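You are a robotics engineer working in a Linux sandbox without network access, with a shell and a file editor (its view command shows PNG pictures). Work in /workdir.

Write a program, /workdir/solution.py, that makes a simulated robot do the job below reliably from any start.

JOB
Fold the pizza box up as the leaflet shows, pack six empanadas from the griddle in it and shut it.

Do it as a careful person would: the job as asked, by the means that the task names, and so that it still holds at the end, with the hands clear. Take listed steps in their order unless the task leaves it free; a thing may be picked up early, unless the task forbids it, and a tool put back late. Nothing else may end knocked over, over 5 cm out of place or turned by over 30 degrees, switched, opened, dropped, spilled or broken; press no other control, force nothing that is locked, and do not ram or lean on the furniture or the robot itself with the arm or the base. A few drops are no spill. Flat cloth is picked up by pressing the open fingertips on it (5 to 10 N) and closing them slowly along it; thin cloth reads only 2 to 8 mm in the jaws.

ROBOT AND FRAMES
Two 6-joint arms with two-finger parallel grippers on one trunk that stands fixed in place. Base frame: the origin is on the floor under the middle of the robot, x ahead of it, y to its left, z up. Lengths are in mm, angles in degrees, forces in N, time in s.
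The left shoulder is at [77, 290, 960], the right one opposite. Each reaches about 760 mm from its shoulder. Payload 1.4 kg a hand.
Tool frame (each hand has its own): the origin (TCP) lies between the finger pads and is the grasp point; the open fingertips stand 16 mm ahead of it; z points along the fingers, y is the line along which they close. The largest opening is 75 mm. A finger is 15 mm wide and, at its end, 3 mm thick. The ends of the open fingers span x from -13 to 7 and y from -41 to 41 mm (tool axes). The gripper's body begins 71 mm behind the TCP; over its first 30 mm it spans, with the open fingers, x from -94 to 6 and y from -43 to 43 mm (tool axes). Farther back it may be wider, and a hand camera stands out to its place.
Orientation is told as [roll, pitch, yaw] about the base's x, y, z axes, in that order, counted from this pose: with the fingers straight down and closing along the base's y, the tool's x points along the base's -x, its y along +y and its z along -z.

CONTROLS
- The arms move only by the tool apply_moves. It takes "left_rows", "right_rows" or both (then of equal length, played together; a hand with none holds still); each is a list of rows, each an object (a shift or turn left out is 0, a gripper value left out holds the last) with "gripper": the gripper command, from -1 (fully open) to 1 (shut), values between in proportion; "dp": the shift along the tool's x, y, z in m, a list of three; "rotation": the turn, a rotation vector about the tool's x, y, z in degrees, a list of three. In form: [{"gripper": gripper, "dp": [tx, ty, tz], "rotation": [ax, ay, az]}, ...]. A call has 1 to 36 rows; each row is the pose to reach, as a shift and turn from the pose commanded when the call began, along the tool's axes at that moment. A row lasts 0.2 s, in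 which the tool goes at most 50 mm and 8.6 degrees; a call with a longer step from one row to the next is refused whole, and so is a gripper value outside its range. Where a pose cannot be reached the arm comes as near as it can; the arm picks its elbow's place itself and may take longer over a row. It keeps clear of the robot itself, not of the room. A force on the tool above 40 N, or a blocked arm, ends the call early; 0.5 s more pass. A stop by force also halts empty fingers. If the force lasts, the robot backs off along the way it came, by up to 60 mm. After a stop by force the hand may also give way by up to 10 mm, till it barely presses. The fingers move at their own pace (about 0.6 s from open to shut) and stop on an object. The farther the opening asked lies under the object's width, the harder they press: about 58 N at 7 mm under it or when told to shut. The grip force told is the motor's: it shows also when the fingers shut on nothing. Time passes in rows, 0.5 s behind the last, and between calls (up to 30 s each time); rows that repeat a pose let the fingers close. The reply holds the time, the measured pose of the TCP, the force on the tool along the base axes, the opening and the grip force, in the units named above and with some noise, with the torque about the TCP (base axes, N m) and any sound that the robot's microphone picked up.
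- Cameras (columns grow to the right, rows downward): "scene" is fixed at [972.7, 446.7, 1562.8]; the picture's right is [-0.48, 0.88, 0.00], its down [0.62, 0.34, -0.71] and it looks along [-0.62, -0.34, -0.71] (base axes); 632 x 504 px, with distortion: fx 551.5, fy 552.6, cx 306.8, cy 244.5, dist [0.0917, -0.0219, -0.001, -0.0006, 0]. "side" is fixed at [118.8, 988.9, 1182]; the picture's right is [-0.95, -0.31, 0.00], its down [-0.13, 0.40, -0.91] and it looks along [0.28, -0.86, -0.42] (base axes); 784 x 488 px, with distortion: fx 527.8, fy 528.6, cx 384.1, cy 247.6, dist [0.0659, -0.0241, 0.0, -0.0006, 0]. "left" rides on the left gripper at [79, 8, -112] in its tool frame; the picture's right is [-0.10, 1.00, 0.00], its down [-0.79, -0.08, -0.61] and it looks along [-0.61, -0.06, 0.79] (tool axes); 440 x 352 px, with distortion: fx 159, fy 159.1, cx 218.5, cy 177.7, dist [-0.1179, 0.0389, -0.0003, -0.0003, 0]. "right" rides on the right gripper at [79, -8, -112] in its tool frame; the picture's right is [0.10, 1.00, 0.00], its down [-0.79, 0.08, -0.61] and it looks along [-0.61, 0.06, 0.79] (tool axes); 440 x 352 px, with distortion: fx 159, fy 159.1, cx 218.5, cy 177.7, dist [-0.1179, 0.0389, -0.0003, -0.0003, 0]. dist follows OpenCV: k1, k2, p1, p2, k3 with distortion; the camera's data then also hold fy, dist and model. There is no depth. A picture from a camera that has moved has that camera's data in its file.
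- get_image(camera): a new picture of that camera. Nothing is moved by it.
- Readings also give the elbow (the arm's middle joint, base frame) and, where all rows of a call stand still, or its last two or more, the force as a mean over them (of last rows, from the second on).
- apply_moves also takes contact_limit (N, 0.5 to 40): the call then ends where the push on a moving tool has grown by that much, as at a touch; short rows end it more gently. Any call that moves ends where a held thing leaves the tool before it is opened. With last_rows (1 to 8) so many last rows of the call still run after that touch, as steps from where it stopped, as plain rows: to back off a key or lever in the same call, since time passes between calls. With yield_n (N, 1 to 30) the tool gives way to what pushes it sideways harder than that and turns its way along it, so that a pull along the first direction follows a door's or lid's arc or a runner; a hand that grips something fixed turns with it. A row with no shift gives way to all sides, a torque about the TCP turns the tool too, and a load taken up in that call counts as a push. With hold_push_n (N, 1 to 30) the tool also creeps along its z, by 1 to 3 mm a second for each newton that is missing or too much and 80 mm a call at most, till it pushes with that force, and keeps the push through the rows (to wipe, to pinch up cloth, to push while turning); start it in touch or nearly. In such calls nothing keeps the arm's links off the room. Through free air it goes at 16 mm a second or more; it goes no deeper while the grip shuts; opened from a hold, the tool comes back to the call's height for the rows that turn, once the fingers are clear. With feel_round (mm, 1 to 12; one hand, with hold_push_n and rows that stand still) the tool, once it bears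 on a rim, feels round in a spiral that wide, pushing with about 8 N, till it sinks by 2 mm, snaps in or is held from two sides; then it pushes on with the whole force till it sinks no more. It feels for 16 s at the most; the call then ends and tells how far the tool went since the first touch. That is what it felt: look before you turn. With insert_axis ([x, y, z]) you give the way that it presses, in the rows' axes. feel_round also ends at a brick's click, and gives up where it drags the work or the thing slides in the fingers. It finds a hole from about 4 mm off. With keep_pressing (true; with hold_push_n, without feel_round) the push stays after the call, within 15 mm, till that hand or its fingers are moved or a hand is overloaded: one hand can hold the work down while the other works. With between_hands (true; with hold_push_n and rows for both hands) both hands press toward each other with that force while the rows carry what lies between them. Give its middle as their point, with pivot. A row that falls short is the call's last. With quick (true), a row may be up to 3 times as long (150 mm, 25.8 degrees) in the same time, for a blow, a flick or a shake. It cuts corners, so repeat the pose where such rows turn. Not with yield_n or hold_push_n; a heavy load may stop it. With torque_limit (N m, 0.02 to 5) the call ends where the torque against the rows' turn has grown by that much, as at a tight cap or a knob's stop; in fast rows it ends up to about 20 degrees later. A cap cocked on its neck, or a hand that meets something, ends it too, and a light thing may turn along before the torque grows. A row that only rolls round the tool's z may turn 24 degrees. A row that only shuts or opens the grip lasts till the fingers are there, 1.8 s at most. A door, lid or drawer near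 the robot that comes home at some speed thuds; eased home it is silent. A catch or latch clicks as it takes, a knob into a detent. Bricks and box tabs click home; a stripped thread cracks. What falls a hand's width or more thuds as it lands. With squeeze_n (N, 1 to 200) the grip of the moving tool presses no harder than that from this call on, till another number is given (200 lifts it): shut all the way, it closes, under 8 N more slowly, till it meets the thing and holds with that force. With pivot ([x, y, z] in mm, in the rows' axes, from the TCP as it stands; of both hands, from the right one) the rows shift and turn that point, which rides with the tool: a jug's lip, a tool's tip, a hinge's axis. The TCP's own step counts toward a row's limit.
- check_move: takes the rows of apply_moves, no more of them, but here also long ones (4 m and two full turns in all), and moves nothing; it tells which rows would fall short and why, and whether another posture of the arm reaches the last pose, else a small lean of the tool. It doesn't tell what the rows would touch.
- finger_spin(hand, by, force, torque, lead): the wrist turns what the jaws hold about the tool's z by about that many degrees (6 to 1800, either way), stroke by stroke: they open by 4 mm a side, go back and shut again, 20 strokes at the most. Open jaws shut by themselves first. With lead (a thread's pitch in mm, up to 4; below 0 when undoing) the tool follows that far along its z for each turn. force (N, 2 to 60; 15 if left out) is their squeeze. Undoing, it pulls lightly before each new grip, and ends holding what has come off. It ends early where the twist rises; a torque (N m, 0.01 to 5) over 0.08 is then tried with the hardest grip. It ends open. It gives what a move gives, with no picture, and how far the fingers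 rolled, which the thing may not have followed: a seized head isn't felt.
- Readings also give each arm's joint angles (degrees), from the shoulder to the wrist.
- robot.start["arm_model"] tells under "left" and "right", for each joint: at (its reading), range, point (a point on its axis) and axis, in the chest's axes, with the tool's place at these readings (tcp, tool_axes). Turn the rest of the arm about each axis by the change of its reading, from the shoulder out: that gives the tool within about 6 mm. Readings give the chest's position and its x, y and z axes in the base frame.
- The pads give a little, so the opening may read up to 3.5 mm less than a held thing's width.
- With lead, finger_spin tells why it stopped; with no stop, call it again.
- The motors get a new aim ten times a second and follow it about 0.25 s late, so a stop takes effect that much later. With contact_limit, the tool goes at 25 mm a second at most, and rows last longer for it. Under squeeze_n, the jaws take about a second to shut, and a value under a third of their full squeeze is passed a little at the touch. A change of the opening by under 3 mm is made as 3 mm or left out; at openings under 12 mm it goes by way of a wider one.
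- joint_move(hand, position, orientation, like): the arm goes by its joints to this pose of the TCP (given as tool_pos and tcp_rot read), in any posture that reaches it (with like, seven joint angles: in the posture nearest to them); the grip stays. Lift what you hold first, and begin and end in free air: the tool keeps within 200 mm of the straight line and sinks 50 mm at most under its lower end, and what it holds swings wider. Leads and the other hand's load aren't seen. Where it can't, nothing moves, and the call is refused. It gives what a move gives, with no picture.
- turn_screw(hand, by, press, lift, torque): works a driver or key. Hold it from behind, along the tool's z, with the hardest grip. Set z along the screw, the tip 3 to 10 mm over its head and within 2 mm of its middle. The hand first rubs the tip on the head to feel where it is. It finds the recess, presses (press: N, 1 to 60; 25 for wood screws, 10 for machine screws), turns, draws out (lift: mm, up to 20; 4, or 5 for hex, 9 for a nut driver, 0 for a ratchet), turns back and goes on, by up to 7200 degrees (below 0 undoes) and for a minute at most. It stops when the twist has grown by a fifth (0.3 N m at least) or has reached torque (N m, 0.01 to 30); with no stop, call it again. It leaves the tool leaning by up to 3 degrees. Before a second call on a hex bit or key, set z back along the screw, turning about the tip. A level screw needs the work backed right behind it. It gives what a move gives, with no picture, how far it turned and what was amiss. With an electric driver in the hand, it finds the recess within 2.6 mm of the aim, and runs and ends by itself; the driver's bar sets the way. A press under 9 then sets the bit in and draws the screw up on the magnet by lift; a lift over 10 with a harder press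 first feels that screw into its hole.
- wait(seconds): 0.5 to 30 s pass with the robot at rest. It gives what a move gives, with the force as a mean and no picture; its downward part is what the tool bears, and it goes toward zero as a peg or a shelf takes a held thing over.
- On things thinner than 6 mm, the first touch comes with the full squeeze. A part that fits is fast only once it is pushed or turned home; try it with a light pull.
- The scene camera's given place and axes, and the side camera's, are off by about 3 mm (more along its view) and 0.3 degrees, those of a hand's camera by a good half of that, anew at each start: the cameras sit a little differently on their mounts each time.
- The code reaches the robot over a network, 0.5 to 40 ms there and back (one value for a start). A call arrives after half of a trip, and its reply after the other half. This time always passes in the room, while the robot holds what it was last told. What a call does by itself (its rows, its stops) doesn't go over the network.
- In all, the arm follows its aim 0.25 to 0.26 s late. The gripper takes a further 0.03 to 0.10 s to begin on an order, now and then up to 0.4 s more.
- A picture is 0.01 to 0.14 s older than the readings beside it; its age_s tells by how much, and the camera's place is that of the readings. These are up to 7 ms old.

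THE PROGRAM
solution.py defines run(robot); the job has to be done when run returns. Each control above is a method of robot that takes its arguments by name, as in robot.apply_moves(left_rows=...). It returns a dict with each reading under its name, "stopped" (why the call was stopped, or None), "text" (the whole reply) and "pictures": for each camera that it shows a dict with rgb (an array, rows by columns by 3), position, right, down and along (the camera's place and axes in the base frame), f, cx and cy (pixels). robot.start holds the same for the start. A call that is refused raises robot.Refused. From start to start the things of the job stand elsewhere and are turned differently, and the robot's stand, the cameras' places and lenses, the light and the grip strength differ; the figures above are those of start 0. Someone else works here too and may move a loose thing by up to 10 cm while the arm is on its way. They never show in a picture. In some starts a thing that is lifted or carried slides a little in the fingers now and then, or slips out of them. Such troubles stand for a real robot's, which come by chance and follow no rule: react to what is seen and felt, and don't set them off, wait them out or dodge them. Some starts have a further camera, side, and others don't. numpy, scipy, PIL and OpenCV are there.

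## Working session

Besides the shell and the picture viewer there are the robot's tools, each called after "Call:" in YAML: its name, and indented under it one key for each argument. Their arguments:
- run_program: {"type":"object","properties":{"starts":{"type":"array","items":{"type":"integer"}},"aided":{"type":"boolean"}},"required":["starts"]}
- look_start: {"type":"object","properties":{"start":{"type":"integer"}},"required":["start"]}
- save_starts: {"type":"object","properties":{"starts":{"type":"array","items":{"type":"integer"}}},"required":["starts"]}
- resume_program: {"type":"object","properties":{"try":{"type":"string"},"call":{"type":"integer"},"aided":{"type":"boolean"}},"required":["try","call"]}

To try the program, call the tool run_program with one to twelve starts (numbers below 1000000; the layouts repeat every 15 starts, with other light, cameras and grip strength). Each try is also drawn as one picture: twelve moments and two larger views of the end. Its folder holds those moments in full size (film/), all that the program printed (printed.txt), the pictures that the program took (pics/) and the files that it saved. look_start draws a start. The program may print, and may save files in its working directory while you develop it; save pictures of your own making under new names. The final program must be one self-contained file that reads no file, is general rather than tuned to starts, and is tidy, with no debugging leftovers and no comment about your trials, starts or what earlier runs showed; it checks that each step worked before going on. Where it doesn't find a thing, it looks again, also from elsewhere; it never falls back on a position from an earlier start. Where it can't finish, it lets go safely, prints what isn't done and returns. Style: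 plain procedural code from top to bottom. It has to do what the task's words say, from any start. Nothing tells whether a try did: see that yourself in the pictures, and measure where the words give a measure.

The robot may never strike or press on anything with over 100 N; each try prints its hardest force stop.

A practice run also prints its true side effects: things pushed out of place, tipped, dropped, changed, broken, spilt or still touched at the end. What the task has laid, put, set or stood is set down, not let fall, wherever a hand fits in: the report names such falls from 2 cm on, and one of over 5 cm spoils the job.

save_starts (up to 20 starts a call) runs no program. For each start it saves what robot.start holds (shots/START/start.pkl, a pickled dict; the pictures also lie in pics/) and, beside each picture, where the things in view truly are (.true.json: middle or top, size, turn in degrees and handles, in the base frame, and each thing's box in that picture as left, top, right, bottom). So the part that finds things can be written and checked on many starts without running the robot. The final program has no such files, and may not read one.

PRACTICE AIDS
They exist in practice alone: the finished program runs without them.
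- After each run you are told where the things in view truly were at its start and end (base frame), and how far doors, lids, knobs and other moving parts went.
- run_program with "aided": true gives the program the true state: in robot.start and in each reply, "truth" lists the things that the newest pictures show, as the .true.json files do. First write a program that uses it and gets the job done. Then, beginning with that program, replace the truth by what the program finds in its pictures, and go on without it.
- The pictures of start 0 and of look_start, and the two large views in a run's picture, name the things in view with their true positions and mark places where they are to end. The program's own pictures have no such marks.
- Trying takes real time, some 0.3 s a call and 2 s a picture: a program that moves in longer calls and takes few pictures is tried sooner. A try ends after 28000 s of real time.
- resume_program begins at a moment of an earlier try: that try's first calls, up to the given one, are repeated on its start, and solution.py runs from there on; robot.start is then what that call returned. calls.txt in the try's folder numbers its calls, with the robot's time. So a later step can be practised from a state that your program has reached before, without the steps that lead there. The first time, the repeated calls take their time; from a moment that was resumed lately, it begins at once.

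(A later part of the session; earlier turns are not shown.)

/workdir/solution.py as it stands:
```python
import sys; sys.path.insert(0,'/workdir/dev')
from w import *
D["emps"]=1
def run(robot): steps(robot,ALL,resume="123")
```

```bash
cd /workdir; cat src/f_front.py
```

```text
# ---------------------------------------------------------------- the ears

FINGERS = np.array([[x, y * np.interp(s, [0, 16, 71], [3, 7, 22]) * (1 if x > 0 else .6), -s]
                    for s in np.linspace(0, 66, 23) for y in (-1, 1)
                    for x in (6, np.interp(s, [0, 16, 44, 66], [-6, -20, -50, -94]))])


def hold(hand, u, v, lean, heading, force, w=0):
    """Press the card onto the table at this spot. Returns the way that lets go again."""
    R = leaning(hand, (u, v, 3), lean, heading)
    P = vec(u, v, 3 + 6 * abs(R[2, 0]) + (w / 2 + 1) * abs(R[2, 1]))
    travel(hand, at((u, v, 95), R, w), squeeze_n=200)
    move(hand, *landing(at(P - 2 * UP, R, w)), *[at(P - 2 * UP, R, w, push=share * force * DOWN) for share in (.25, .6, 1)])
    return [at(P, R, w), at((u, v, 95), R, w)]


def sweep_ear(hand, side, end, R, top):
    """Push an ear round with the shut fingers, from outside the box to far inside."""
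    wall, fold = (angle(SIDE_NAME[side] + part) for part in (' side', EAR_NAME[end]))
    up, inward, along = vec(side * cos(wall), 0, sin(wall)), vec(-side * sin(wall), 0, cos(wall)), vec(0, end, 0)

    def behind(t, gap, force=0):
        ear, outer = cos(t) * along + sin(t) * inward, sin(t) * along - cos(t) * inward
        away, P = unit(outer * [1, 1, 0]), 22 * up + np.interp(t, [40, 110], [46, 38]) * ear
        for s in range(-25, 70):
            high, far, out = np.array([up, ear, outer]) @ (P + s * away + FINGERS @ R.T).T
            if not ((high > 0) & (high < 51) & (far > 0) & (far < 61) & (out < 1.5)).any():
                break
        return at(vec(side * HALF, end * 98.2, 1.5) + P + (s + gap) * away, R, 0, push=-force * outer)

    start, last = behind(fold, 12), behind(65, 8)
    travel(hand, at(start['tip'] + 70 * UP, R, 0), squeeze_n=200)
    move(hand, start)
    move(hand, *[behind(t, np.interp(t, [50, 100], [-7, 0]), 2) for t in np.linspace(fold, top, 18)])
    dwell(3)
    move(hand, *[behind(t, 2) for t in (120, 100, 80)], last, at(last['tip'] + 70 * UP, R, 0))


def fold_ear(hand, side, end, R, top, enough, holding):
    """Fold one ear in while the other hand holds the box down."""
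    name, holder, release = SIDE_NAME[side] + EAR_NAME[end], HANDS[hand == 'left'], None
    views = [view_of((side * 88, end * 112, 45), R, 0)]
    for attempt in range(8):
        look(hand, views, {name: (0, 120)}, 14)
        if angle(name) >= enough - 2 * attempt:
            if release:
                move(holder, *release, step=20)
            return
        try:
            release = release or hold(holder, *holding)
            sweep_ear(hand, side, end, R, min(175, top + 6 * attempt))
        except Trouble:
            back_off()
            release = None
    raise Trouble('the %s does not stay in' % name)


SIDE_NAME, EAR_NAME = {1: 'right', -1: 'left'}, {1: ' back ear', -1: ' front ear'}


def work_place(end):
    """A pose at which both hands can work on the box's back end (1) or front end (-1)."""
    zone = [(135, v) for v in range(-160, 161, 40)] + ([(-135, 165)] if end > 0 else [(u, -235) for u in (-30, 0, 30)])
    return best_place(vec(394, 207, 6), vec(10, 12, 3), zone)


def to_work_place():
    bring_to(work_place(1), (7, 10, 2.5))
    travel('left', at((0, 260, 150), ori(), 0))
    calibrate('right', views_from_front())


def fold_ears():
    travel('right', at((-20, -220, 110), ori(30, 0, -10), 0))
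    fold_ear('left', 1, 1, leaning('left', (100, 135, 30), 14, 0), 168, 89, (0, -140, 28, 45, 20))
    fold_ear('left', -1, 1, ori(75), 158, 89, (0, -140, 28, 45, 20))
    if abs(work_place(-1) - work_place(1))[1] > 25:
        park('right')
        bring_to(work_place(-1), (7, 10, 2.5))
        travel('left', at((0, 100, 130), ori(), 0))
        travel('right', at((-20, -220, 110), ori(30, 0, -10), 0))
    travel('right', at((-60, -210, 100), leaning('right', (-60, -185, 3), 25, 90), 0))
    fold_ear('left', 1, -1, leaning('left', (100, -135, 30), 24, -70), 148, 84, (-66, -188, 25, 90, 14))
    travel('left', at((10, 80, 130), ori(), 75))
    fold_ear('right', -1, -1, leaning('right', (-100, -130, 30), 10, -30), 148, 84, (10, 55, 12, 0, 20, 75))


# ---------------------------------------------------------------- the front wall

FRONT = ['front wall', 'wall top', 'inner wall', 'left front ear', 'right front ear', 'left side', 'right side']
WORK_U = -30  # where along the front wall the right hand works


def front(inward, z, u=WORK_U):
    return vec(u, inward - HALF, z)


def facing(roll):
    return ori(0, roll, -33)


def toward(fold):
    """The direction in which a front panel at this fold is pushed on."""
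    return vec(0, sin(fold), cos(fold))


def on_inner_wall(wall, over, r):
    """A point on the inner wall's outer face, with the front wall at wall and the rest bent by over."""
    top, inner = wall + min(over, 90), wall + over
    return front(-51.2 * cos(wall) - 6.6 * cos(top) - r * cos(inner) - 3.5 * sin(inner),
                 1.5 + 51.2 * sin(wall) + 6.6 * sin(top) + r * sin(inner) - 3.5 * cos(inner))


def nudge_left_side():
    """Push the left side in, so that it stands as upright as its crease lets it."""
    f = SIDES[-1]
    R = rolled(f, 0)
    travel('left', at(spot(f, 30, 90), R, 0))
    move('left', at(spot(f, 30, 35), R, 0), at(on_flap(f, 102, 36) + 3 * f['out'], R, 0, push=-2 * f['out']),
         at(spot(f, 30, 35), R, 0), at(spot(f, 30, 100), R, 0), step=10)


SIDE_GRIP, ACROSS_SIDE = vec(HALF, 72, 20), ry(-1) @ ori(-90)


def grip_side():
    travel('left', at((0, 90, 125), ori(-30), 30))
    travel('left', at(SIDE_GRIP + 75 * UP, ACROSS_SIDE, 50), squeeze_n=25)
    move('left', at(SIDE_GRIP, ACROSS_SIDE, 50), *[at(SIDE_GRIP, ACROSS_SIDE, 3, ask=0)] * 5)
    if not in_jaws('left'):
        raise Trouble('the side wall is not in the jaws')


def crease_front():
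    """The right hand holds the front wall down while the left tips the box up by its right side."""
    release = hold('right', -10, -127, 36, 50, 16)
    nudge_left_side()
    grip_side()
    hinge = vec(0, -HALF, 1.5)
    ways = [at(hinge + rx(t) @ (SIDE_GRIP - hinge), ry(-t / 6) @ rx(.8 * t) @ ACROSS_SIDE, 3, ask=0, push=min(3, t / 4) * UP)
            for t in np.linspace(0, 30, 9)]
    move('left', *ways, carry_on=lambda: in_jaws('left'))
    dwell(4)
    ways = [dict(way, push=0 * UP) for way in ways]
    move('left', *ways[:2:-1], carry_on=lambda: in_jaws('left'))
    move('right', *release, step=20)
    move('left', *ways[2::-1], carry_on=lambda: in_jaws('left'))


def pin_box():
    """Press the gripped side down, so that the box stays put. Returns the way that lets go again."""
    P, R = SIDE_GRIP, ACROSS_SIDE
    move('left', at(P, R, 3, ask=0, push=10 * DOWN), at(P, ry(-3) @ R, 3, ask=0, push=20 * DOWN), squeeze_n=200)
    if not in_jaws('left'):
        raise Trouble('the side wall slipped from the jaws')
    return [at(P, R, 3, ask=0), *[at(P, R, 40)] * 3, at(P + 90 * UP, R, 40)]


def raise_front():
    """Get a finger under the front and stand it up."""
    fold, R, low = np.clip(angle('front wall'), 8, 20), facing(45), 6
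    believe(CREASE['front wall'], 50, 10)

    def under(t):
        return front(-108 * cos(t) + 7.7, max(low, 108 * sin(t) - 12.7))

    travel('right', at(front(-128, 70), R, 0), squeeze_n=60)
    move('right', at(front(-128, low + 2), R, 0), at(under(fold), R, 0), step=12)
    move('right', *[at(under(t), R, 0, push=toward(t) * min(3, (t - fold) / 4)) for t in np.linspace(fold, 45, 6)], step=8)
    S['lag'] = np.zeros(6)
    for wall, w in ((58, 0), (72, 0), (88, 15)):
        press_on('right', at(on_inner_wall(wall, 10, 35), R, w, 1, push=3 * toward(wall + 10)), step=8)


def astride(w, z, roll, down, inward=5):
    """The inner fingertip at height z, the other finger against the outside of the front wall."""
    return at(front(w * cos(roll) - 2.5, z), facing(roll), w, 1, push=down * DOWN, other=(0, inward, 0))


def pinch_front():
    """Take the level inner wall down and against the front wall. False if it catches on the way."""
    move('right', astride(50, 49, 15, 7, 2), astride(46, 43, 0, 8, 4), step=6, turn=4)
    if tip_of('right', 1)[2] > 48:
        return False
    for w, z, down in ((39, 36, 8), (33, 30, 9), (29, 24, 10)):
        move('right', astride(w, z, -3, down), step=6)
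    for down in (13, 17, 21, 24):
        move('right', astride(29, 6, -3, down), step=6)
        if tip_of('right', 1)[2] < 10:
            break
    move('right', astride(29, 6, -3, 3), *[dict(astride(10, 6, 0, 0, 3), ask=0)] * 6, squeeze_n=200, step=8)
    return opening('right') < 12


def roll_front():
    """Bend the upper part of the front over the ears and down inside. The right hand keeps it pinched."""
    for over, r, roll, w in ((20, 35, 45, 25), (32, 37, 45, 35), (42, 38, 44, 44), (52, 39, 42, 53), (70, 41, 36, 60), (90, 41, 30, 60)):
        way = at(on_inner_wall(90, over, r), facing(roll), w, 1, push=5 * toward(90 + over))
        if abs(press_on('right', way, .4, step=8)[2]) > 15:
            raise Trouble('the finger is not on the inner wall')
    if not pinch_front():
        raise Trouble('the inner wall did not go down')
    p, R = read_pose('right')
    take_aim('right', p + 3 * DOWN, R)
    believe([CREASE[name] for name in FRONT], (90, 65, 115, 90, 90, 89, 89), (1, 7, 7, 1, 1, 1, 1))


def bear_down(P, R, forces):
    """Press the left fingertips down ever harder, as far as the arm's own limit lets them."""
    grip = S['aim']['right']
    try:
        move('left', *[at(P, R, 0, push=force * DOWN) for force in forces], carry_on=lambda: False)
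    except Trouble:
        take_aim('right', *grip)
        take_aim('left', *aim_at('left', at(tip_of('left'), R, 0, push=3 * DOWN), 0)[:2])


def seat_tabs():
    """The right hand's jaws guide the inner wall, by one gap after another, while the left presses on its top."""
    A = rx(-8) @ ry(5) @ ori(70)
    travel('left', at((70, 0, 130), A, 0), squeeze_n=200)
    for inward in (7, 10, 4, 7):
        look('left', [at(front(inward, 100, 84), A, 0)], reach=14)
        move('left', *landing(at(front(inward, 57, 84), A, 0, push=3 * DOWN)))
        P = vec(*tip_of('left')[:2], 55)
        for gap in (10.3, 9.5, 11.1, 8.8, 12, 20):
            set_jaws('right', 20)
            set_jaws('right', gap)
            bear_down(P, A, (6, 10, 14, 18, 22, 24, 24, 24))
            sunk = vec(*P[:2], max(47, tip_of('left')[2]))
            move('left', at(P, A, 0, push=DOWN))
            if S['clicks'] >= 2:
                set_jaws('right', 26)
                bear_down(sunk, A, np.r_[6, 12, 18, np.linspace(24, 33, 10), [33] * 12])
                move('left', at(P, A, 0), at(P + 30 * UP, A, 0), at((70, 20, 130), A, 0), step=25)
                move('right', at(tip_of('right') + 90 * UP, facing(0), 30), step=15)
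                return
        set_jaws('right', 0)
        move('left', at(P + 40 * UP, A, 0), step=15)
    raise Trouble('the tabs did not click home')


def fold_front():
    """Crease the front wall, stand it up, roll its upper part over the ears and press the tabs home."""
    bent = angle('front wall') > 30
    S['clicks'] *= bent
    S['unsure'] = carried_by('front wall') if bent else []
    travel('right', at((-20, -200, 110 + 30 * bent), ori(30, 0, -20), 0))
    travel('left', at((0, 100, 120), ori(-45), 0))
    look('left', [at((0, 150, 115), ori(-90), 0)], reach=14)
    bring_to(work_place(-1), (20, 25, 7))
    if angle('front wall') < 6:
        crease_front()
    else:
        grip_side()
    release = pin_box()
    if not bent:
        look('right', [at(front(-70, 105), facing(20), 0)], {'front wall': (0, 25)}, 10)
        if angle('front wall') < 6:
            raise Trouble('the front wall lies flat')
    raise_front()
    roll_front()
    S['unsure'] = []
    move('left', *release)
    seat_tabs()
    S['locked'] = FRONT
    believe([CREASE[name] for name in FRONT], 90, 1)
    park('right')
```

```bash
cd /workdir; cat src/h_pack.py src/i_lid.py
```

```text
# ---------------------------------------------------------------- finding the empanadas

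EMPANADA = np.array(  # its hull: the crimped rim and the dome, the straight side toward -y
    [(39 * cos(t), -15 + 37 * sin(t), z) for t in range(-9, 190, 9) for z in (11, 16)] +
    [(a * cos(t), -4 + b * sin(t), z) for a, b, z in ((38.5, 17.5, 13), (35, 15, 22), (24.5, 9, 29)) for t in range(0, 360, 15)])


def slopes(layer, half):
    """At each cell the direction in which the layer rises, fading where it rises by less than half."""
    gx, gy = (cv2.Sobel(layer, cv2.CV_32F, k, 1 - k) / 8 for k in (0, 1))
    return np.array([gx, gy]) / np.sqrt(gx * gx + gy * gy + half ** 2)


def spot_empanadas(shot, centre, reach, cell=2.5):
    """Match an empanada's golden outline all over this square. Returns score, x, y and heading of each match."""
    line, n = np.arange(-reach - 66, reach + 66.1, cell), int(60 / cell)
    grid = np.stack(np.meshgrid(line, line, indexing='ij'), -1) + centre[:2]
    rgb, shown = from_above(shot, 'rgb', 12, grid)
    shown = cv2.erode(shown.astype(np.float32), np.ones((5, 5)))
    gold = cv2.GaussianBlur(rgb[..., 0] - rgb[..., 2], None, 1.2 / cell)
    fields, gold = shown * slopes(gold, 4 * cell), shown * np.clip((gold - 40) / 45, 0, 1)
    eye = camera_of(shot, S['x'])[0]
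    slant = (centre[:2] - eye[:2]) / (eye[2] - S['x'][2] - 20)
    headings, scores = np.arange(0, 360, 6), []
    for heading in headings:
        points = EMPANADA @ rz(heading).T
        hull = cv2.convexHull(np.rint(((points[:, :2] + slant * (points[:, 2:] - 12)) / cell + n) * 16).astype(np.int32))
        inside = cv2.fillConvexPoly(np.zeros((2 * n + 1,) * 2, np.uint8), hull[:, 0, ::-1].copy(), 255, cv2.LINE_AA, 4)
        inside = cv2.GaussianBlur(inside.astype(np.float32), None, 1 / cell)
        kernels = slopes(inside, 90)
        match = sum(cv2.filter2D(field, -1, kernel) for field, kernel in zip(fields, kernels)) / np.hypot(*kernels).sum()
        gap = cell * cv2.distanceTransform((inside < 128).astype(np.uint8), cv2.DIST_L2, 5)
        ring = (abs(gap - 7) < 2.5).astype(np.float32)
        within, around = (cv2.filter2D(gold, -1, part / part.sum()) for part in (inside, ring))
        scores.append(match * np.maximum(0, within - 1.5 * around))
    scores, found = np.array(scores), []
    best = scores.max(0) * (abs(grid - centre[:2]).max(-1) <= reach)
    while best.max() > .2:
        i, j = np.unravel_index(best.argmax(), best.shape)
        near = scores[:, i - 1:i + 2, j - 1:j + 2]
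        weight = np.maximum(0, near - .92 * near.max()) * (cos(headings - headings[near[:, 1, 1].argmax()]) > .8)[:, None, None]
        x, y = np.tensordot(weight.sum(0), grid[i - 1:i + 2, j - 1:j + 2], 2) / weight.sum()
        heading = atan(weight.sum((1, 2)) @ sin(headings), weight.sum((1, 2)) @ cos(headings))
        found.append(vec(best[i, j], x, y, heading))
        best[np.linalg.norm((grid - (x, y)) @ rz(heading)[:2, :2] / (62, 36), axis=-1) < 1] = 0
    return found


def look_closely(e, view):
    """This empanada as seen from just above it, partly between the fingers. None if it is gone."""
    travel('right', view)
    shot = snap('right')
    shot['clear'][3:-3, 3:-3] = 1
    return next((other for other in spot_empanadas(shot, e[1:3], 40) if np.linalg.norm(other[1:3] - e[1:3]) < 15), None)


def empanadas_from(views, least=.3):
    """What the right hand sees from these places, each with the middle of the square to search."""
    found = []
    for view, centre, reach in views:
        travel('right', view)
        found += [e for e in spot_empanadas(snap('right'), centre, reach) if e[0] > least]
    found.sort(key=lambda e: -e[0])
    return [e for i, e in enumerate(found) if all(np.linalg.norm(e[1:3] - better[1:3]) > 30 for better in found[:i])]


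def views_over_griddle(y):
    for x, z, pitch, middle in ((350, 200, -3, 270), (470, 200, -20, 470), (560, 170, -36, 620)):
        yield in_room((x, y, S['x'][2] + z), ori(0, 0, pitch), 75), vec(middle, y), 220


def place_in_box(e):
    return to_box(vec(*e[1:3], S['x'][2]))[:2]


# ---------------------------------------------------------------- packing

SLOTS = [vec(u, v) for u in (-45, 45) for v in (-48, 2, 52)]
GRIP_HEIGHT, OVER_WALLS = 9, 66
OVER_BOX = at((-15, -10, 170), ori(5, 0, -17), 75)


def grip_for(e):
    """The fingertips' place in the box frame, the tool's heading and its pitch for taking this empanada."""
    P = vec(*place_in_box(e), GRIP_HEIGHT)

    def spare(heading, pitch):
        R = ori(heading, 0, pitch)
        camera = S['x'][:3] + box_frame()[1] @ (P + R @ (CAMERA - (0, 0, TIP)))
        return min(camera[0] - 180, *(room(joints_for('right', at(P + z * UP, R))[0]) for z in (0, OVER_WALLS)))

    grips = [(heading, pitch) for pitch in (-30, -33, -22, -14, -6, 2, 9, 15) for heading in e[3] - S['x'][3] + vec(0, 180)]
    return (P, *max(grips, key=lambda grip: min(spare(*grip), 18)))


def within_reach(e):
    P, heading, pitch = grip_for(e)
    return reaches('right', at(P, ori(heading, 0, pitch)), spare=12)


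def draw_nearer(e, spots):
    """Lay the shut fingers lightly on the empanada's far side and draw it toward the nearest of these free spots."""
    shoulder = SHOULDER['right'][:2]
    goal = min(spots or [e[1:3] + 50 * unit(shoulder - e[1:3])], key=lambda spot: np.linalg.norm(spot - shoulder))
    pull = unit(goal - e[1:3])

    def raking(s, z, force=0):
        P = to_box(vec(*(e[1:3] + (s - 14) * pull), S['x'][2] + z))
        d = P - to_box(SHOULDER['right'])
        ways = [at(P, leaning('right', P, lean, atan(d[1], d[0]) - 90), 0, push=force * DOWN) for lean in range(40, 61, 2)]
        return next((way for way in ways if reaches('right', way, spare=15)), ways[-1])

    way = np.linspace(0, min(130, np.linalg.norm(goal - e[1:3])), 6)
    travel('right', raking(0, 110), squeeze_n=200)
    move('right', raking(0, 50), raking(0, 36), raking(0, 30), raking(0, 27), raking(0, 26, 2), step=20)
    move('right', *[raking(s, 26, 2) for s in way], raking(way[-1] - 5, 45), raking(way[-1], 110), step=10)


def gap_beside(e, others):
    """The room for a finger between this empanada and its nearest neighbour."""
    apart = [abs((other[1:3] - e[1:3]) @ rz(e[3])[:2, :2]) for other in others if other is not e]
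    return min([40] + [across - 43 for along, across in apart if along < 55])


def holding():
    return S['reply']['right_grasp_force'] > 1.2


def close_gently():
    """Close to just under the empanada's width, short of a squeeze that would dent it. The jaws
    shut in 3 mm steps and end most gently after a run-up of 11 mm, begun from an opening move."""
    for i, width in enumerate((41, 41, 41, 40.2, 39.4, 38.4, 37.2)):
        for ask in (47, width + 11, width)[i > 0:]:
            call('apply_moves', right_rows=[dict(gripper=1 - ask / 37.5)], squeeze_n=7.9)
        dwell(.5)
        if S['reply']['right_grasp_force'] > (2.8 if i < 2 else 2.2):
            return
    raise Trouble('the jaws found no empanada')


def carry_to(P, R):
    """Lift the empanada just over the walls, take it to this place and set it down."""
    here = at(tip_of('right'), box_frame()[1].T @ true_pose('right', *read_pose('right'))[1])
    rise = GRIP_HEIGHT + OVER_WALLS - here['tip'][2]
    move('right', *[dict(here, tip=here['tip'] + share * rise * UP) for share in (.05, .2, 1)], step=20, carry_on=holding)
    travel('right', at(P + OVER_WALLS * UP, R), carry_on=holding)
    move('right', at(P + 8 * UP, R), at(P + 3 * UP, R), at(P, R), step=12, carry_on=holding)
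    move('right', *[at(P, R, 52)] * 3, at(P + 100 * UP, R, 52), step=15)


def pack_one(e, slot, w):
    """Go down to the empanada, looking again on the way, and put it in the slot. False if it is gone."""
    P, heading, pitch = grip_for(e)
    travel('right', at(P + 100 * UP, ori(heading, 0, pitch), w), squeeze_n=7.9)
    trail = np.zeros(3)
    for height in (OVER_WALLS, 36):
        view = at(P + height * UP - trail, ori(heading, 0, pitch), w)
        e = look_closely(e, view)
        if e is None:
            return False
        trail = tip_of('right') - view['tip']
        P, heading = vec(*place_in_box(e), GRIP_HEIGHT), heading + (e[3] - S['x'][3] - heading + 90) % 180 - 90
    R = ori(heading, 0, pitch)
    move('right', *[at(P + height * UP - trail, R, w) for height in (30, 20, 10, 4, 0)])
    close_gently()
    while pitch > -30 and (pitch > -10 and slot[0] > 0 or not reaches('right', at((*slot, 75), ori(0, 0, pitch)), spare=15)):
        pitch -= 2
    try:
        carry_to(vec(slot[0] - pitch / 12, slot[1], GRIP_HEIGHT), ori(0, 0, pitch))
    except Trouble:
        if holding():
            take_aim('right', *read_pose('right'))
            carry_to(P, R)
        raise
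    return True


def in_slot(e, slot):
    return (abs(place_in_box(e) - slot) < (17, 15)).all() and abs(sin(e[3] - S['x'][3])) < .45


def pack_place():
    return best_place(vec(388, 58, 3), vec(10, 15, 4), [(u, -120) for u in (-90, 0, 90)] + [(10, 515)])


def pack():
    """Fill the slots, the near column first. One that slipped inside the box is laid straight."""
    bring_to(pack_place(), (8, 10, 3))
    park('left')
    lying, tried, tidied, y = [], [], 0, -200
    for attempt in range(30):
        look('right', [OVER_BOX], reach=14)
        packed = empanadas_from([(OVER_BOX, S['x'][:2], 75)])
        astray = [e for e in packed if not any(in_slot(e, slot) for slot in SLOTS)][:3 - tidied]
        if len(packed) >= 6 and not astray:
            return
        if not lying and not astray:
            lying = [e for e in empanadas_from(views_over_griddle(y), .37 - .006 * attempt) if abs(place_in_box(e)).max() > HALF]
            lying = sorted(lying[:6 - len(packed)], key=lambda e: e[1] + 400 * (gap_beside(e, lying) < 12) +
                           200 * sum(np.linalg.norm(e[1:3] - spot) < 20 for spot in tried) + 2000 * (not within_reach(e)))
            y = np.mean([e[2] for e in lying]) if lying else -200 + 90 * (-1) ** attempt
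        if not lying and not astray:
            continue
        tidied += bool(astray)
        e, others = (astray[0], packed) if astray else (lying.pop(0), lying)
        taken = [place_in_box(other) for other in packed if other is not e]
        slot = max(SLOTS, key=lambda slot: min([1] + [(abs(p - slot) / (78, 40)).max() for p in taken]))
        try:
            if not astray and not within_reach(e):
                draw_nearer(e, [spot for spot in tried if abs(place_in_box(vec(0, *spot))).max() > HALF])
                lying = []
                continue
            tried.append(e[1:3])
            if not pack_one(e, slot, np.clip(38 + gap_beside(e, others), 52, 62)):
                lying = []
        except Trouble:
            back_off()
            lying = []
    raise Trouble('not all six empanadas are in the box')


# ---------------------------------------------------------------- shutting the lid

def on_lid(wall, bend, s, off=0, u=5):
    """The point s along the lid and off its outer face, with the back wall and the lid's crease at these folds."""
    t = wall + bend
    return vec(u, HALF + WALL * cos(wall) + s * cos(t) + off * sin(t), 1.5 + WALL * sin(wall) + s * sin(t) - off * cos(t))


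def lid_lies_flat():
    travel('left', at((20, 300, 250), ori(0, 0, -5), 75))
    shots, x, cov = [snap(name) for name in ['left'] + S['fixed']], S['x'].copy(), S['cov'].copy()
    believe(CREASE['lid'], 0, 1)
    if search_crease(shots, 'back wall', 0, 40, carried_by('lid')) > 25 and angle('back wall') < 11:
        return True
    S['x'], S['cov'] = x, cov
    return False


def stop_front():
    """Stand the shut right hand before the front wall, so that the box can't slide that way."""
    R = ori(0, 30, -25)
    travel('right', at((0, -140, 110), R, 0), squeeze_n=200)
    move('right', at((0, -120, 26), R, 0), at((0, -105, 26), R, 0), step=12)


def lift_lid():
    """Raise the lid by its flap till the back wall's crease has given. Let go, it rests clear of the table."""
    look('left', [at((20, 330, 130), ori(), 75)], {'back wall': (0, 12), 'lid flap': (40, 100)}, 14)
    fold, rest = angle('lid flap'), angle('back wall')

    def gripping(t, w=3, ask=0, load=0):
        push = 1.2 * toward(-t) - min(1, t / 15) * toward(90 - t)
        P = on_lid(.85 * t, .15 * t, LID_LENGTH, u=10) + 20 * toward(90 - t - fold)
        ways = [at(P, ori(0, min(fold - 90 + t, 42) - less, -24 - t / 10), w, ask=ask, push=load * push)
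                for less in range(0, 21, 2)]
        return next((way for way in ways if reaches('left', way)), ways[-1])

    start, folds = gripping(rest, 40, 40), np.linspace(rest, 85, 13)
    travel('left', dict(start, tip=start['tip'] - 70 * start['R'][:, 2]), squeeze_n=25)
    move('left', start, *[gripping(rest)] * 5, step=20)
    if not in_jaws('left'):
        raise Trouble('the lid flap is not in the jaws')
    move('left', *[gripping(t, load=1) for t in folds[1:]], step=15, carry_on=lambda: in_jaws('left'))
    dwell(5)
    move('left', *[gripping(t) for t in folds[11:4:-1]], step=20)
    end = gripping(folds[5], 50, 50)
    move('left', *[end] * 3, dict(end, tip=end['tip'] - 50 * end['R'][:, 2]),
         at(end['tip'] + (0, 20, 100), ori(0, -20, -20), 50), step=20)


def swing_lid():
    """Get under the lid's edge with the shut left hand, swing it over and hold it ajar."""
    def leaned(lean):
        return ori(0, -lean, -12 - .4 * lean)

    def under_edge(wall, bend, lean, depth, force=0):
        R = leaned(lean)
        return at(on_lid(wall, bend, 193, 2) + depth * R[:, 2] + 4 * R[:, 1], R, 0, push=force * toward(-wall - bend))

    def on_face(wall, bend, s, R, force):
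        return at(on_lid(wall, bend, s, 3), R, 0, push=force * toward(-wall - bend))

    start = under_edge(14, 0, 55, 30)
    travel('left', dict(start, tip=start['tip'] + (0, 75, 160)), squeeze_n=200)
    move('left', dict(start, tip=start['tip'] + (0, 60, 0)), dict(start, tip=start['tip'] + (0, 10, 0)))
    move('left', under_edge(25, 5, 55, 35, 1.5), under_edge(45, 10, 48, 45, 1.5), on_face(65, 14, 140, leaned(35), 1.5),
         on_face(82, 18, 140, leaned(20), 1.5), on_face(90, 25, 140, leaned(8), 1.5), step=12)
    move('left', on_face(90, 38, 125, ori(0, -8, -15), 1.8), on_face(90, 48, 100, ori(0, -20, -15), 2.2), step=10)
    move('right', at((0, -150, 45), ori(0, 25, -25), 0), at((0, -190, 150), ori(0, 20, -25), 75))
    move('left', on_face(90, 60, 70, ori(0, -40, -15), 3), step=10)
    believe([CREASE['back wall'], CREASE['lid']], (90, 59), (2, 4))


FRONT_VIEWS = [at((20, -190, 150), ori(0, 25, -20), 75), at((0, -210, 170), ori(70, 0, -25), 75)]


def on_lid_top(ajar, s, roll, push=(0, 0, 0), off=2):
    return at(on_lid(90, 90 - ajar, s, off, 0), ori(0, roll, -20), 75, 1, push=push)


def fold_flap_in(farther):
    """One right fingertip keeps the lid down while the other takes the flap in behind the front wall."""
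    S['lag'], force = np.zeros(6), 3.5
    for ajar, v, z, share in ((24, -104, 100, .4), (21, -90, 91, .8), (18, -84, 81, 1), (14, -84, 69, 1),
                              (10, -85, 60, .9), (5, -89, 58, .4)):
        R = ori(0, atan(WALL + 5 + (HALF - v - 74) * sin(ajar) / cos(ajar) - z, 74), -20)
        for _ in range(4):
            way = at((0, v + farther, z), R, 75, -1, push=share * vec(0, force, -2), other=DOWN)
            if press_on('right', way, .6, step=6)[1] > -2 or share < 1:
                break
            force += .8
    return tip_of('right', 1)[2] < 77


def tuck():
    """The right hand takes the lid over from the left, which then backs the box, and presses it home."""
    travel('right', on_lid_top(30, 160, -5, off=65), squeeze_n=200)
    move('right', on_lid_top(30, 150, -5, off=40), on_lid_top(30, 150, -3), on_lid_top(26, 150, 0, 1.5 * DOWN), step=12)
    R = ori(0, -15, -12)
    move('left', at(on_lid(90, 60, 70, 20), ori(0, -40, -15), 0), at((0, 135, 70), ori(0, -25, -12), 0),
         at((0, 125, 38), R, 0), at((0, 107, 38), R, 0, push=(0, -2, 0)), step=12)
    for farther in (0, 3, 6):
        if fold_flap_in(farther):
            move('right', on_lid_top(5, 150, 3, (0, -1.5, -2)), step=8)
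            move('right', on_lid_top(3, 165, 0, (0, -1, -3)), on_lid_top(0, 170, 0, 8 * DOWN), step=6)
            dwell(5)
            break
        move('right', on_lid_top(16, 130, 5), on_lid_top(26, 150, 0), step=8)
    move('left', at((0, 140, 38), R, 0), at((0, 180, 150), R, 0))
    P = tip_of('right', 1)
    move('right', *[at(P + height * UP, ori(0, 0, -20), 75, 1) for height in (2, 100)], step=12)


def lid_is_shut():
    """No empanada may show through the opening, and the lid's edges must lie level with the walls."""
    shots = []
    for view in FRONT_VIEWS:
        travel('right', view)
        shots.append(snap('right'))
    c, B = box_frame()
    grid = np.stack(np.meshgrid(*[np.arange(-70, 71, 4)] * 2), -1) @ B[:2, :2].T + c[:2]
    if (from_above(shots[0], 'brown', WALL, grid)[0] > .45).mean() > .1:
        return False
    believe([CREASE['back wall'], CREASE['lid'], CREASE['lid flap']], 90, 1)
    recognise(shots + [snap(name) for name in S['fixed']], {'lid': (72, 95)}, 14)
    return angle('back wall') + angle('lid') > 176


def shut_lid():
    if S['unsure']:
        look('right', FRONT_VIEWS, reach=45)
    S['unsure'] = []
    try:
        flat = lid_lies_flat()
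        stop_front()
        if flat:
            lift_lid()
        swing_lid()
        look('right', FRONT_VIEWS, {'lid': (30, 80), 'lid flap': (30, 110)}, 14)
        if angle('lid') < 48:
            raise Trouble('the lid is caught on a side wall')
        tuck()
        park('left')
        dwell(15)
        if not lid_is_shut():
            raise Trouble('the lid does not stay shut')
        park('right')
    except Trouble:
        S['unsure'] = carried_by('back wall')
        raise
```

```bash
cd /workdir; cat dev/w.py; cat sm lg dry; cat dev/places.py; cat ed.py
```

```text
"dev wrapper: logging against the truth, saved shots, checkpoints"
import sys,os,time,pickle,copy,traceback; sys.path[:0]=['/workdir']
import numpy as np, main
from main import *
np.set_printoptions(precision=1,suppress=True,linewidth=220)
LOG=open('log.txt','w',buffering=1); T0=time.time(); D=dict(n=0,truth={},prev={},shots=[],emp=[],grid=None)
def plog(*a): print(*a,file=LOG)
SHORT={'left side':'LS','right side':'RS','left front ear':'LFE','right front ear':'RFE','left back ear':'LBE','right back ear':'RBE','front wall':'FW','wall top':'WT','inner wall':'IW','back wall':'BW','lid':'LID','left lid wing':'LW','right lid wing':'RW','lid flap':'LF'}
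def absorb(r):
    T=r.get('truth')
    if not T: return
    D['T']=T
    for t in T:
        if t['name']=='empanada' and D.get('emps'): D['truth']['e']=tuple(sorted((round(a['centre'][0]/4)*4,round(a['centre'][1]/4)*4,round(a['yaw']/5)*5) for a in T if a['name']=='empanada' and a['centre'][0]>500))
        if t['name']=='pizza box': D['truth']['box']=(*[round(a) for a in t['centre']],round(t['yaw']),round(t['tilt']))
        elif 'now' in t and t['name'][10:] in SHORT: D['truth'][SHORT[t['name'][10:]]]=int(round(t['now']))
def changes():
    s=' '.join('%s=%s'%(k,str(v).replace(' ','')) for k,v in D['truth'].items() if D['prev'].get(k,0)!=v); D['prev'].update(D['truth']); return s
class Spy:
    def __init__(s,r): s.r=r; s.start=r.start; s.Refused=r.Refused
    def __getattr__(s,k):
        def f(**a):
            D['n']+=1; r=getattr(s.r,k)(**a); absorb(r)
            if k=='get_image': D['last']=D['n']; return r
            who=[fr.name for fr in traceback.extract_stack() if fr.filename.endswith(('main.py','solution.py','crx.py')) and fr.name not in('play','move','call','press_on','dwell','run')]
            line=[fr.lineno for fr in traceback.extract_stack() if fr.filename.endswith(('main.py','solution.py','crx.py')) and fr.name not in('play','move','call','press_on','dwell','travel')]
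            old=S['reply']; S['reply']=r; t='%d %s:%s '%(D['n'],'/'.join(who[-2:]),line[-1] if line else '')
            for h in HANDS:
                if h+'_rows' in a:
                    q=inverse(h,*read_pose(h)); p,R,P,A=links(h,q); J=np.c_[np.cross(A,(p-P)/1000),A]
                    rw=a[h+'_rows'][-1]; p0,R0=S['aim'][h]; aim=(p0+R0@np.array(rw.get('dp',[0,0,0]))*1000,R0@turned(rw.get('rotation',[0,0,0])))
                    F=np.linalg.solve(J,SPRING*(inverse(h,*aim)-q))[:3]@box_frame()[1]; I=lambda x:str(np.round(x).astype(int).tolist()).replace(' ','')
                    t+='%s%s%s F%s w%.0f/%.0f '%(h[0],I(tip_of(h,-1)),I(tip_of(h,1)) if opening(h)>4 else '',I(F),opening(h),r[h+'_grasp_force'])
            S['reply']=old
            extra=[l.replace('approached as far as the arm can','')[:150] for l in r['text'].split('\n') if l and not l.startswith(('stops so far','clock','left_','right_','chest','left joints','right joints'))]
            plog(('.' if 'travel' in who and not extra else '')+t+changes(),*extra); return r
        return f
def keep(): return {k:copy.deepcopy(v) for k,v in S.items() if k not in('robot','reply')}
def lean(r): return {k:v for k,v in r.items() if k not in('pictures','arm_model')}
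_snap=main.snap
def snap(name):
    s=_snap(name); s['n']=D['last']
    D['shots'].append(dict(n=D['last'],name=name,pic={k:v for k,v in s['picture'].items() if k!='rgb'},reply=lean(S['reply']),x=S['x'].copy(),cov=S['cov'].astype(np.float64),truth=dict(D['truth']),T=D.get('T')))
    return s
main.snap=snap
_fit=main.fit
def fit(shot,*a,**k):
    r=_fit(shot,*a,**k); plog('.  fit',shot['name'],shot.get('n'),'%d/%d'%tuple(r),S['x'][:4]); return r
main.fit=fit
def report(tag=''):
    b=D['truth'].get('box'); x=S['x']
    plog('>> %s t%.0f/%.0f'%(tag,S['reply']['clock'],time.time()-T0),'box %.0f,%.0f,%.0f'%tuple(x[[0,1,3]]),'err',np.round(x[[0,1,3]]-np.array(b)[[0,1,3]]) if b else None,
         ' '.join('%s %.0f(%s)'%(SHORT[n],angle(n),D['truth'].get(SHORT[n])) for n in CREASES if abs(angle(n)-D['truth'].get(SHORT[n],0))>3),changes())
def wrap(name,after=None):
    f=getattr(main,name)
    def g(*a,**k):
        if after is None: plog('==',name,*[x for x in a if isinstance(x,(str,int,float)) or (isinstance(x,np.ndarray) and x.size<4)],*[x['name'] for x in a if isinstance(x,dict) and 'name' in x],k or '')
        try: r=f(*a,**k)
        except Trouble as e: plog('!!',name,str(e)[:100]); raise
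        if after: report('%s%s'%(name,'' if r is None or isinstance(r,(list,dict)) else ' -> %s'%(r,)))
        return r
    setattr(main,name,g)
for n in('look','calibrate','find_blank'):
    if hasattr(main,n): wrap(n,True)
for n in getattr(main,'__dict__').copy():
    if n in 'fold_front shut_lid grip_side drag bring_to crack raise_flap squeeze shove fold_ear sweep_ear hold nudge_left_side crease_front raise_front roll_front pinch_front seat_tabs pack_one draw_nearer lift_lid swing_lid tuck back_off'.split(): wrap(n)
def mark(name):
    plog('MARK',name,D['n']); pickle.dump(dict(S=keep(),D={k:D[k] for k in('n','truth','prev')}),open('mark_%s.pkl'%name,'wb'))
def start(robot,resume=None):
    main.begin(Spy(robot)); absorb(robot.start)
    if resume and robot.start['clock']>1:
        import glob,re
        best=(1e9,)
        for f in glob.glob('/workdir/runs/%s*/log.txt'%resume):
            d=os.path.dirname(f); T={int(l.split()[0]):float(l.split()[1]) for l in open(d+'/calls.txt') if l[0].isdigit()}
            for name,n in re.findall(r'^MARK (\S+) (\d+)',open(f).read(),re.M):
                if int(n) in T:
                    m=pickle.load(open(d+'/mark_%s.pkl'%name,'rb'))
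                    best=min(best,(abs(T[int(n)]-robot.start['clock'])+sum(np.linalg.norm(m['S']['aim'][h][0]-read_pose(h)[0]) for h in HANDS)/20,d,name,n))
        plog('RESUME',best); d=pickle.load(open(best[1]+'/mark_%s.pkl'%best[2],'rb')); S.update(d['S']); S.setdefault('unsure',[]); D.update(d['D']); return best[2]
def finish():
    pickle.dump(D['shots'],open('shots.pkl','wb')); pickle.dump(keep(),open('state.pkl','wb')); report('END')
ALL='find_blank survey fold_sides to_work_place fold_ears fold_front fold_lid_flaps pack shut_lid'.split()
def steps(robot,names,resume=None):
    at_=start(robot,resume)
    if at_ in names: names=names[names.index(at_)+1:]
    try:
        for n in names:
            main.persist(getattr(main,n)) if isinstance(n,str) else n()
            if isinstance(n,str): mark(n)
    except Exception as e:
        plog('!!!!',traceback.format_exc()[-600:] if not isinstance(e,Trouble) else e); print('FAILED',str(e)[:100])
    finish()
#!/bin/bash
# sm RUN [pattern] [width]: summary lines of all starts of a run number range
for d in $(ls -d /workdir/runs/$1*/); do echo "#### $(basename $d)"; grep -E "${2:-^(>>|==|!!|MARK)}" $d/log.txt | cut -c1-${3:-170} | tail -${4:-200}; done
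#!/bin/bash
# lg RUNDIR FROM TO [width]: detailed log between two patterns
awk "/$2/{f=1} /${3:-XXXX}/{f=0} f" /workdir/runs/$1/log.txt | grep -v '^\.' | grep -v 'take_aim\|back_off:' | sed 's/^\([0-9]*\) [a-z_]*\//\1 /; s/stopped in row \([0-9]*\).*hand):/row\1/; s/the held thing left the tool.*/LEFT/; s/the force on the tool passed.*/40N/' | cut -c1-${4:-140}
#!/usr/bin/env python3
"dry RUN MARK step... : run steps against a perfect mock; report reach, arm gap, shelf, and travel through card"
import sys,os,pickle,glob,traceback,collections; sys.path[:0]=['/workdir','/workdir/dev']; os.chdir('/workdir/dev/out')
import numpy as np, main, clear
from main import *
from builtins import print
np.set_printoptions(precision=0,suppress=True,linewidth=200)
d=pickle.load(open(glob.glob('/workdir/runs/%s*/mark_%s.pkl'%(sys.argv[1],sys.argv[2]))[0],'rb')); S.update(d['S']); S.setdefault('unsure',[])
P=dict(S['aim']); Wd={'left':75.,'right':75.}; bad=collections.OrderedDict(); T=[0,0,0]
def where(): return '/'.join('%s:%d'%(f.name,f.lineno) for f in traceback.extract_stack() if f.filename.endswith('main.py') and f.name not in('play','move','call','press_on','aim_at'))[-70:]
def note(kind,v,extra=''):
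    k=(where(),kind)
    if k not in bad or v<bad[k][0]: bad[k]=(v,extra)
def rep():
    r=dict(stopped=None,text='I heard: click, click' if 'seat_tabs' in where() else '',clock=0)
    for h,(p,R) in P.items(): r.update({h+'_tool_pos':p,h+'_tcp_rot':Rotation.from_matrix(R@FINGERS_DOWN).as_euler('xyz',degrees=True),h+'_gripper_width':Wd[h],h+'_grasp_force':3,h+'_joint angles':0})
    return r
def handpts(h):
    p,R=true_pose(h,*P[h]); w=Wd[h]/2
    F=np.vstack([main.FINGERS+[0,s*w,16] for s in(-1,1)]+[[[x,y,z] for x in(-94,-45,6) for y in(-43,0,43) for z in(-71,-101)],[[95,y,-112] for y in(-20,20)]])
    return p+F@R.T
class Mock:
    def apply_moves(s,**k):
        P0=dict(P); n=max(len(k.get(h+'_rows',[])) for h in P0); T[0]+=1; T[1]+=n*.2+.5
        for i in range(n):
            for h in P0:
                if h+'_rows' in k:
                    r=k[h+'_rows'][i]; p,R=P0[h]; old=P[h]; P[h]=(p+R@r['dp']*1000,R@turned(r['rotation']))
                    assert np.linalg.norm(old[0]-P[h][0])<50 and np.linalg.norm(turn_of(old[1].T@P[h][1]))<8.6,where()
                    if 'gripper' in r: Wd[h]=(Wd[h] if 'crack' in where() else 8 if 'pinch' in where() or 'seat' in where() else 2.5 if Wd[h]>1 and 'travel' not in where() else 0) if r['gripper']==1 else 37.5*(1-r['gripper'])
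                    q=inverse(h,*P[h])
                    if room(q)<1: note('room '+h,room(q),q)
                    if 'travel' in where():
                        X=handpts(h)
                        if X[:,2].min()<S['x'][2]+35: note('low '+h,X[:,2].min()-S['x'][2])
                        for name,(A,t) in panel_frames(S['x']).items():
                            pl=SLABS[name][0]; dd=(((X-t)@A)@pl[:,:3].T-pl[:,3]).max(1).min()
                            if dd<10: note('card %s %s'%(h,name),dd)
            b=[clear.balls(h,*P[h]) for h in P0]; g=clear.gap(*b); sh=min(map(clear.shelf,b))
            if g<28: note('gap',g,[to_box(P[h][0]) for h in P0])
            if '_start4' in sys.argv[1] or '_start19' in sys.argv[1] or '_start34' in sys.argv[1]:
                for h,bb in zip(P0,b):
                    X=np.vstack([handpts(h),bb]); r=np.r_[np.zeros(len(X)-len(bb)),clear.RAD[clear.KIND]*(clear.KIND!=3)*(clear.KIND!=4)*(clear.KIND!=0)]; t=(X[:,:2]-(655,285))@(-.682,.731)
                    dd=np.hypot(np.maximum(0,-t),np.maximum(0,666+.27*(X[:,2]-740)-X[:,:2]@(.731,.682)))-r
                    if dd.min()<25: note('leaflet '+h,dd.min(),X[dd.argmin()])
                    cc=np.linalg.norm((P[h][0]+P[h][1]@main.CAMERA-SHOULDER[h])[:2])
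                    if cc<115: note('camera '+h,cc)
            if sh<15: note('shelf',sh,[P[h][0] for h in P0])
        return rep()
    Refused=KeyError
    def joint_move(s,**k): return rep()
    def wait(s,seconds): T[1]+=seconds; return rep()
S['robot']=Mock(); S['reply']=rep()
_lag=main.lag_for
def lag_for(hand,q,F,M):
    l=_lag(hand,q,F,M)
    if room(q+l)<0 and abs(l).max()>0: note('loaded room '+hand,room(q+l),q+l)
    return 0*l
main.lag_for=lag_for
def look(hand,views,loose={},reach=0):
    for v in views:
        if reaches(hand,v): travel(hand,v); T[2]+=1
        else: note('view unreachable',0,joints_for(hand,v)[0])
main.look=look; main.calibrate=lambda h,v: look(h,list(v))
def seta(n,a): S['x'][CREASE[n]]=a
def after(name,g):
    if not hasattr(main,name): return
    f=getattr(main,name)
    def w(*a,**k): r=f(*a,**k); g(*a,**k); return r
    setattr(main,name,w)
after('crack',lambda f,e: seta(f['name'],17)); after('squeeze',lambda f,top: seta(f['name'],92 if 'wing' in f['name'] else 82))
after('raise_flap',lambda f,goal,roll,s: seta(f['name'],(56 if 'flap' in f['name'] else 72) if s else 35))
after('sweep_ear',lambda h,s,e,*a: seta(SIDE_NAME[s]+EAR_NAME[e],93)); after('crease_front',lambda: seta('front wall',8))
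after('raise_front',lambda: seta('front wall',90))
exec(open('/workdir/dev/dry_more.py').read())
for a in sys.argv[3:]:
    try: exec(a,vars(main)) if not a.isidentifier() else getattr(main,a)()
    except Trouble as e: print('TROUBLE',e,traceback.format_exc()[-500:]); break
    print(a,'calls %d, %.0f s, pictures %d'%tuple(T),'box',S['x'][[0,1,3]])
for (w,k),(v,e) in bad.items(): print(w,k,'%.0f'%v,e)
import sys,glob,pickle; sys.path[:0]=['/workdir','/workdir/dev']
from maps import *
import good_119 as old
R=pickle.load(open('/workdir/dev/out/stacks.pkl','rb'))
IM=[]
def remap(run):
    x0=S['x'].copy(); seen=np.zeros(MAP_SIZE); bare=np.zeros(MAP_SIZE)
    for rgb,shown,x in R[run]:
        rgb=rgb.astype(np.float32); brown=1-(rgb[...,2]+8)/(rgb[...,0]+8); card=np.zeros(MAP_SIZE,np.uint8)
        for name,(A,t) in panel_frames(x).items():
            corners=np.c_[PANELS[name][3],np.zeros(len(PANELS[name][3]))]@A.T+t
            cv2.fillConvexPoly(card,np.rint((corners[:,1::-1]-MAP_CORNER[::-1])/CELL).astype(np.int32),1)
        wood=shown&(brown>.36)
        if wood.any(): wood&=(rgb[...,0]>.68*np.median(rgb[...,0][wood]))|(brown>np.median(brown[wood])-.1)&(GRID[...,0]<470)
        seen+=shown; bare+=wood|shown&(cv2.dilate(card,np.ones((5,5)))>0)
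    S['seen'],S['bare']=seen,bare; map_space()
def places(M):
    S=M.S; out=[]
    def up(a,*names):
        for n in names: S['x'][CREASE[n]]=a
    def note(p,f=None):
        S['x'][[0,1,3]]=p; out.append('%3d,%3d,%2d%s%3d'%(*p,' ' if f is None or M.workable(f) else '!',min(99,M.on_map(S['space'],M.outline_on_table()).min())))
    note(M.place_for_flap(M.SIDES[1]),M.SIDES[1]); up(80,'right side'); note(M.place_for_flap(M.SIDES[-1]),M.SIDES[-1]); up(80,'left side')
    for e in(1,-1): note(M.work_place(*[e][:M is main]))
    pass; up(90,*FRONT,'left back ear','right back ear')
    note(M.place_for_flap(M.WINGS[1]),M.WINGS[1]); up(90,'right lid wing'); note(M.place_for_flap(M.WINGS[-1]),M.WINGS[-1]); up(90,'left lid wing')
    note(M.place_for_flap(M.LID_FLAP),M.LID_FLAP); up(55,'lid flap')
    note(M.pack_place() if hasattr(M,'pack_place') else M.best_place(vec(388,58,3),vec(10,15,4),[(u,-120) for u in(-90,0,90)])); return out
if __name__=='__main__':
  for run in sorted([r for r in R if sys.argv[1:]==[] or int(r.split('start')[1])%15 in map(int,sys.argv[1:])],key=lambda a:int(a.split('start')[1])%15):
    f='/workdir/runs/%s/mark_survey.pkl'%run; load(f); old.S.clear(); old.S.update(pickle.load(open(f,'rb'))['S']); remap(run)
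    IM.append(np.dstack([(S['space']<0)*255]*3).astype(np.uint8)[300::-1,:110:-1]); cv2.imwrite('/workdir/dev/out/a.png',np.hstack(IM))
    a,b=places(old),places(main); print('%2d'%(int(run.split('start')[1])%15),' | '.join(a))
    if [x[:10] for x in a]!=[x[:10] for x in b]: print('  ',' | '.join(y if x[:10]!=y[:10] else ' '*len(y) for x,y in zip(a,b)))
def sub(f,a,b,n=None):
    f='/workdir/src/'+[x for x in __import__('os').listdir('/workdir/src') if x.startswith(f)][0]
    s=open(f).read(); assert a in s,(f,a); open(f,'w').write(s.replace(a,b))
```

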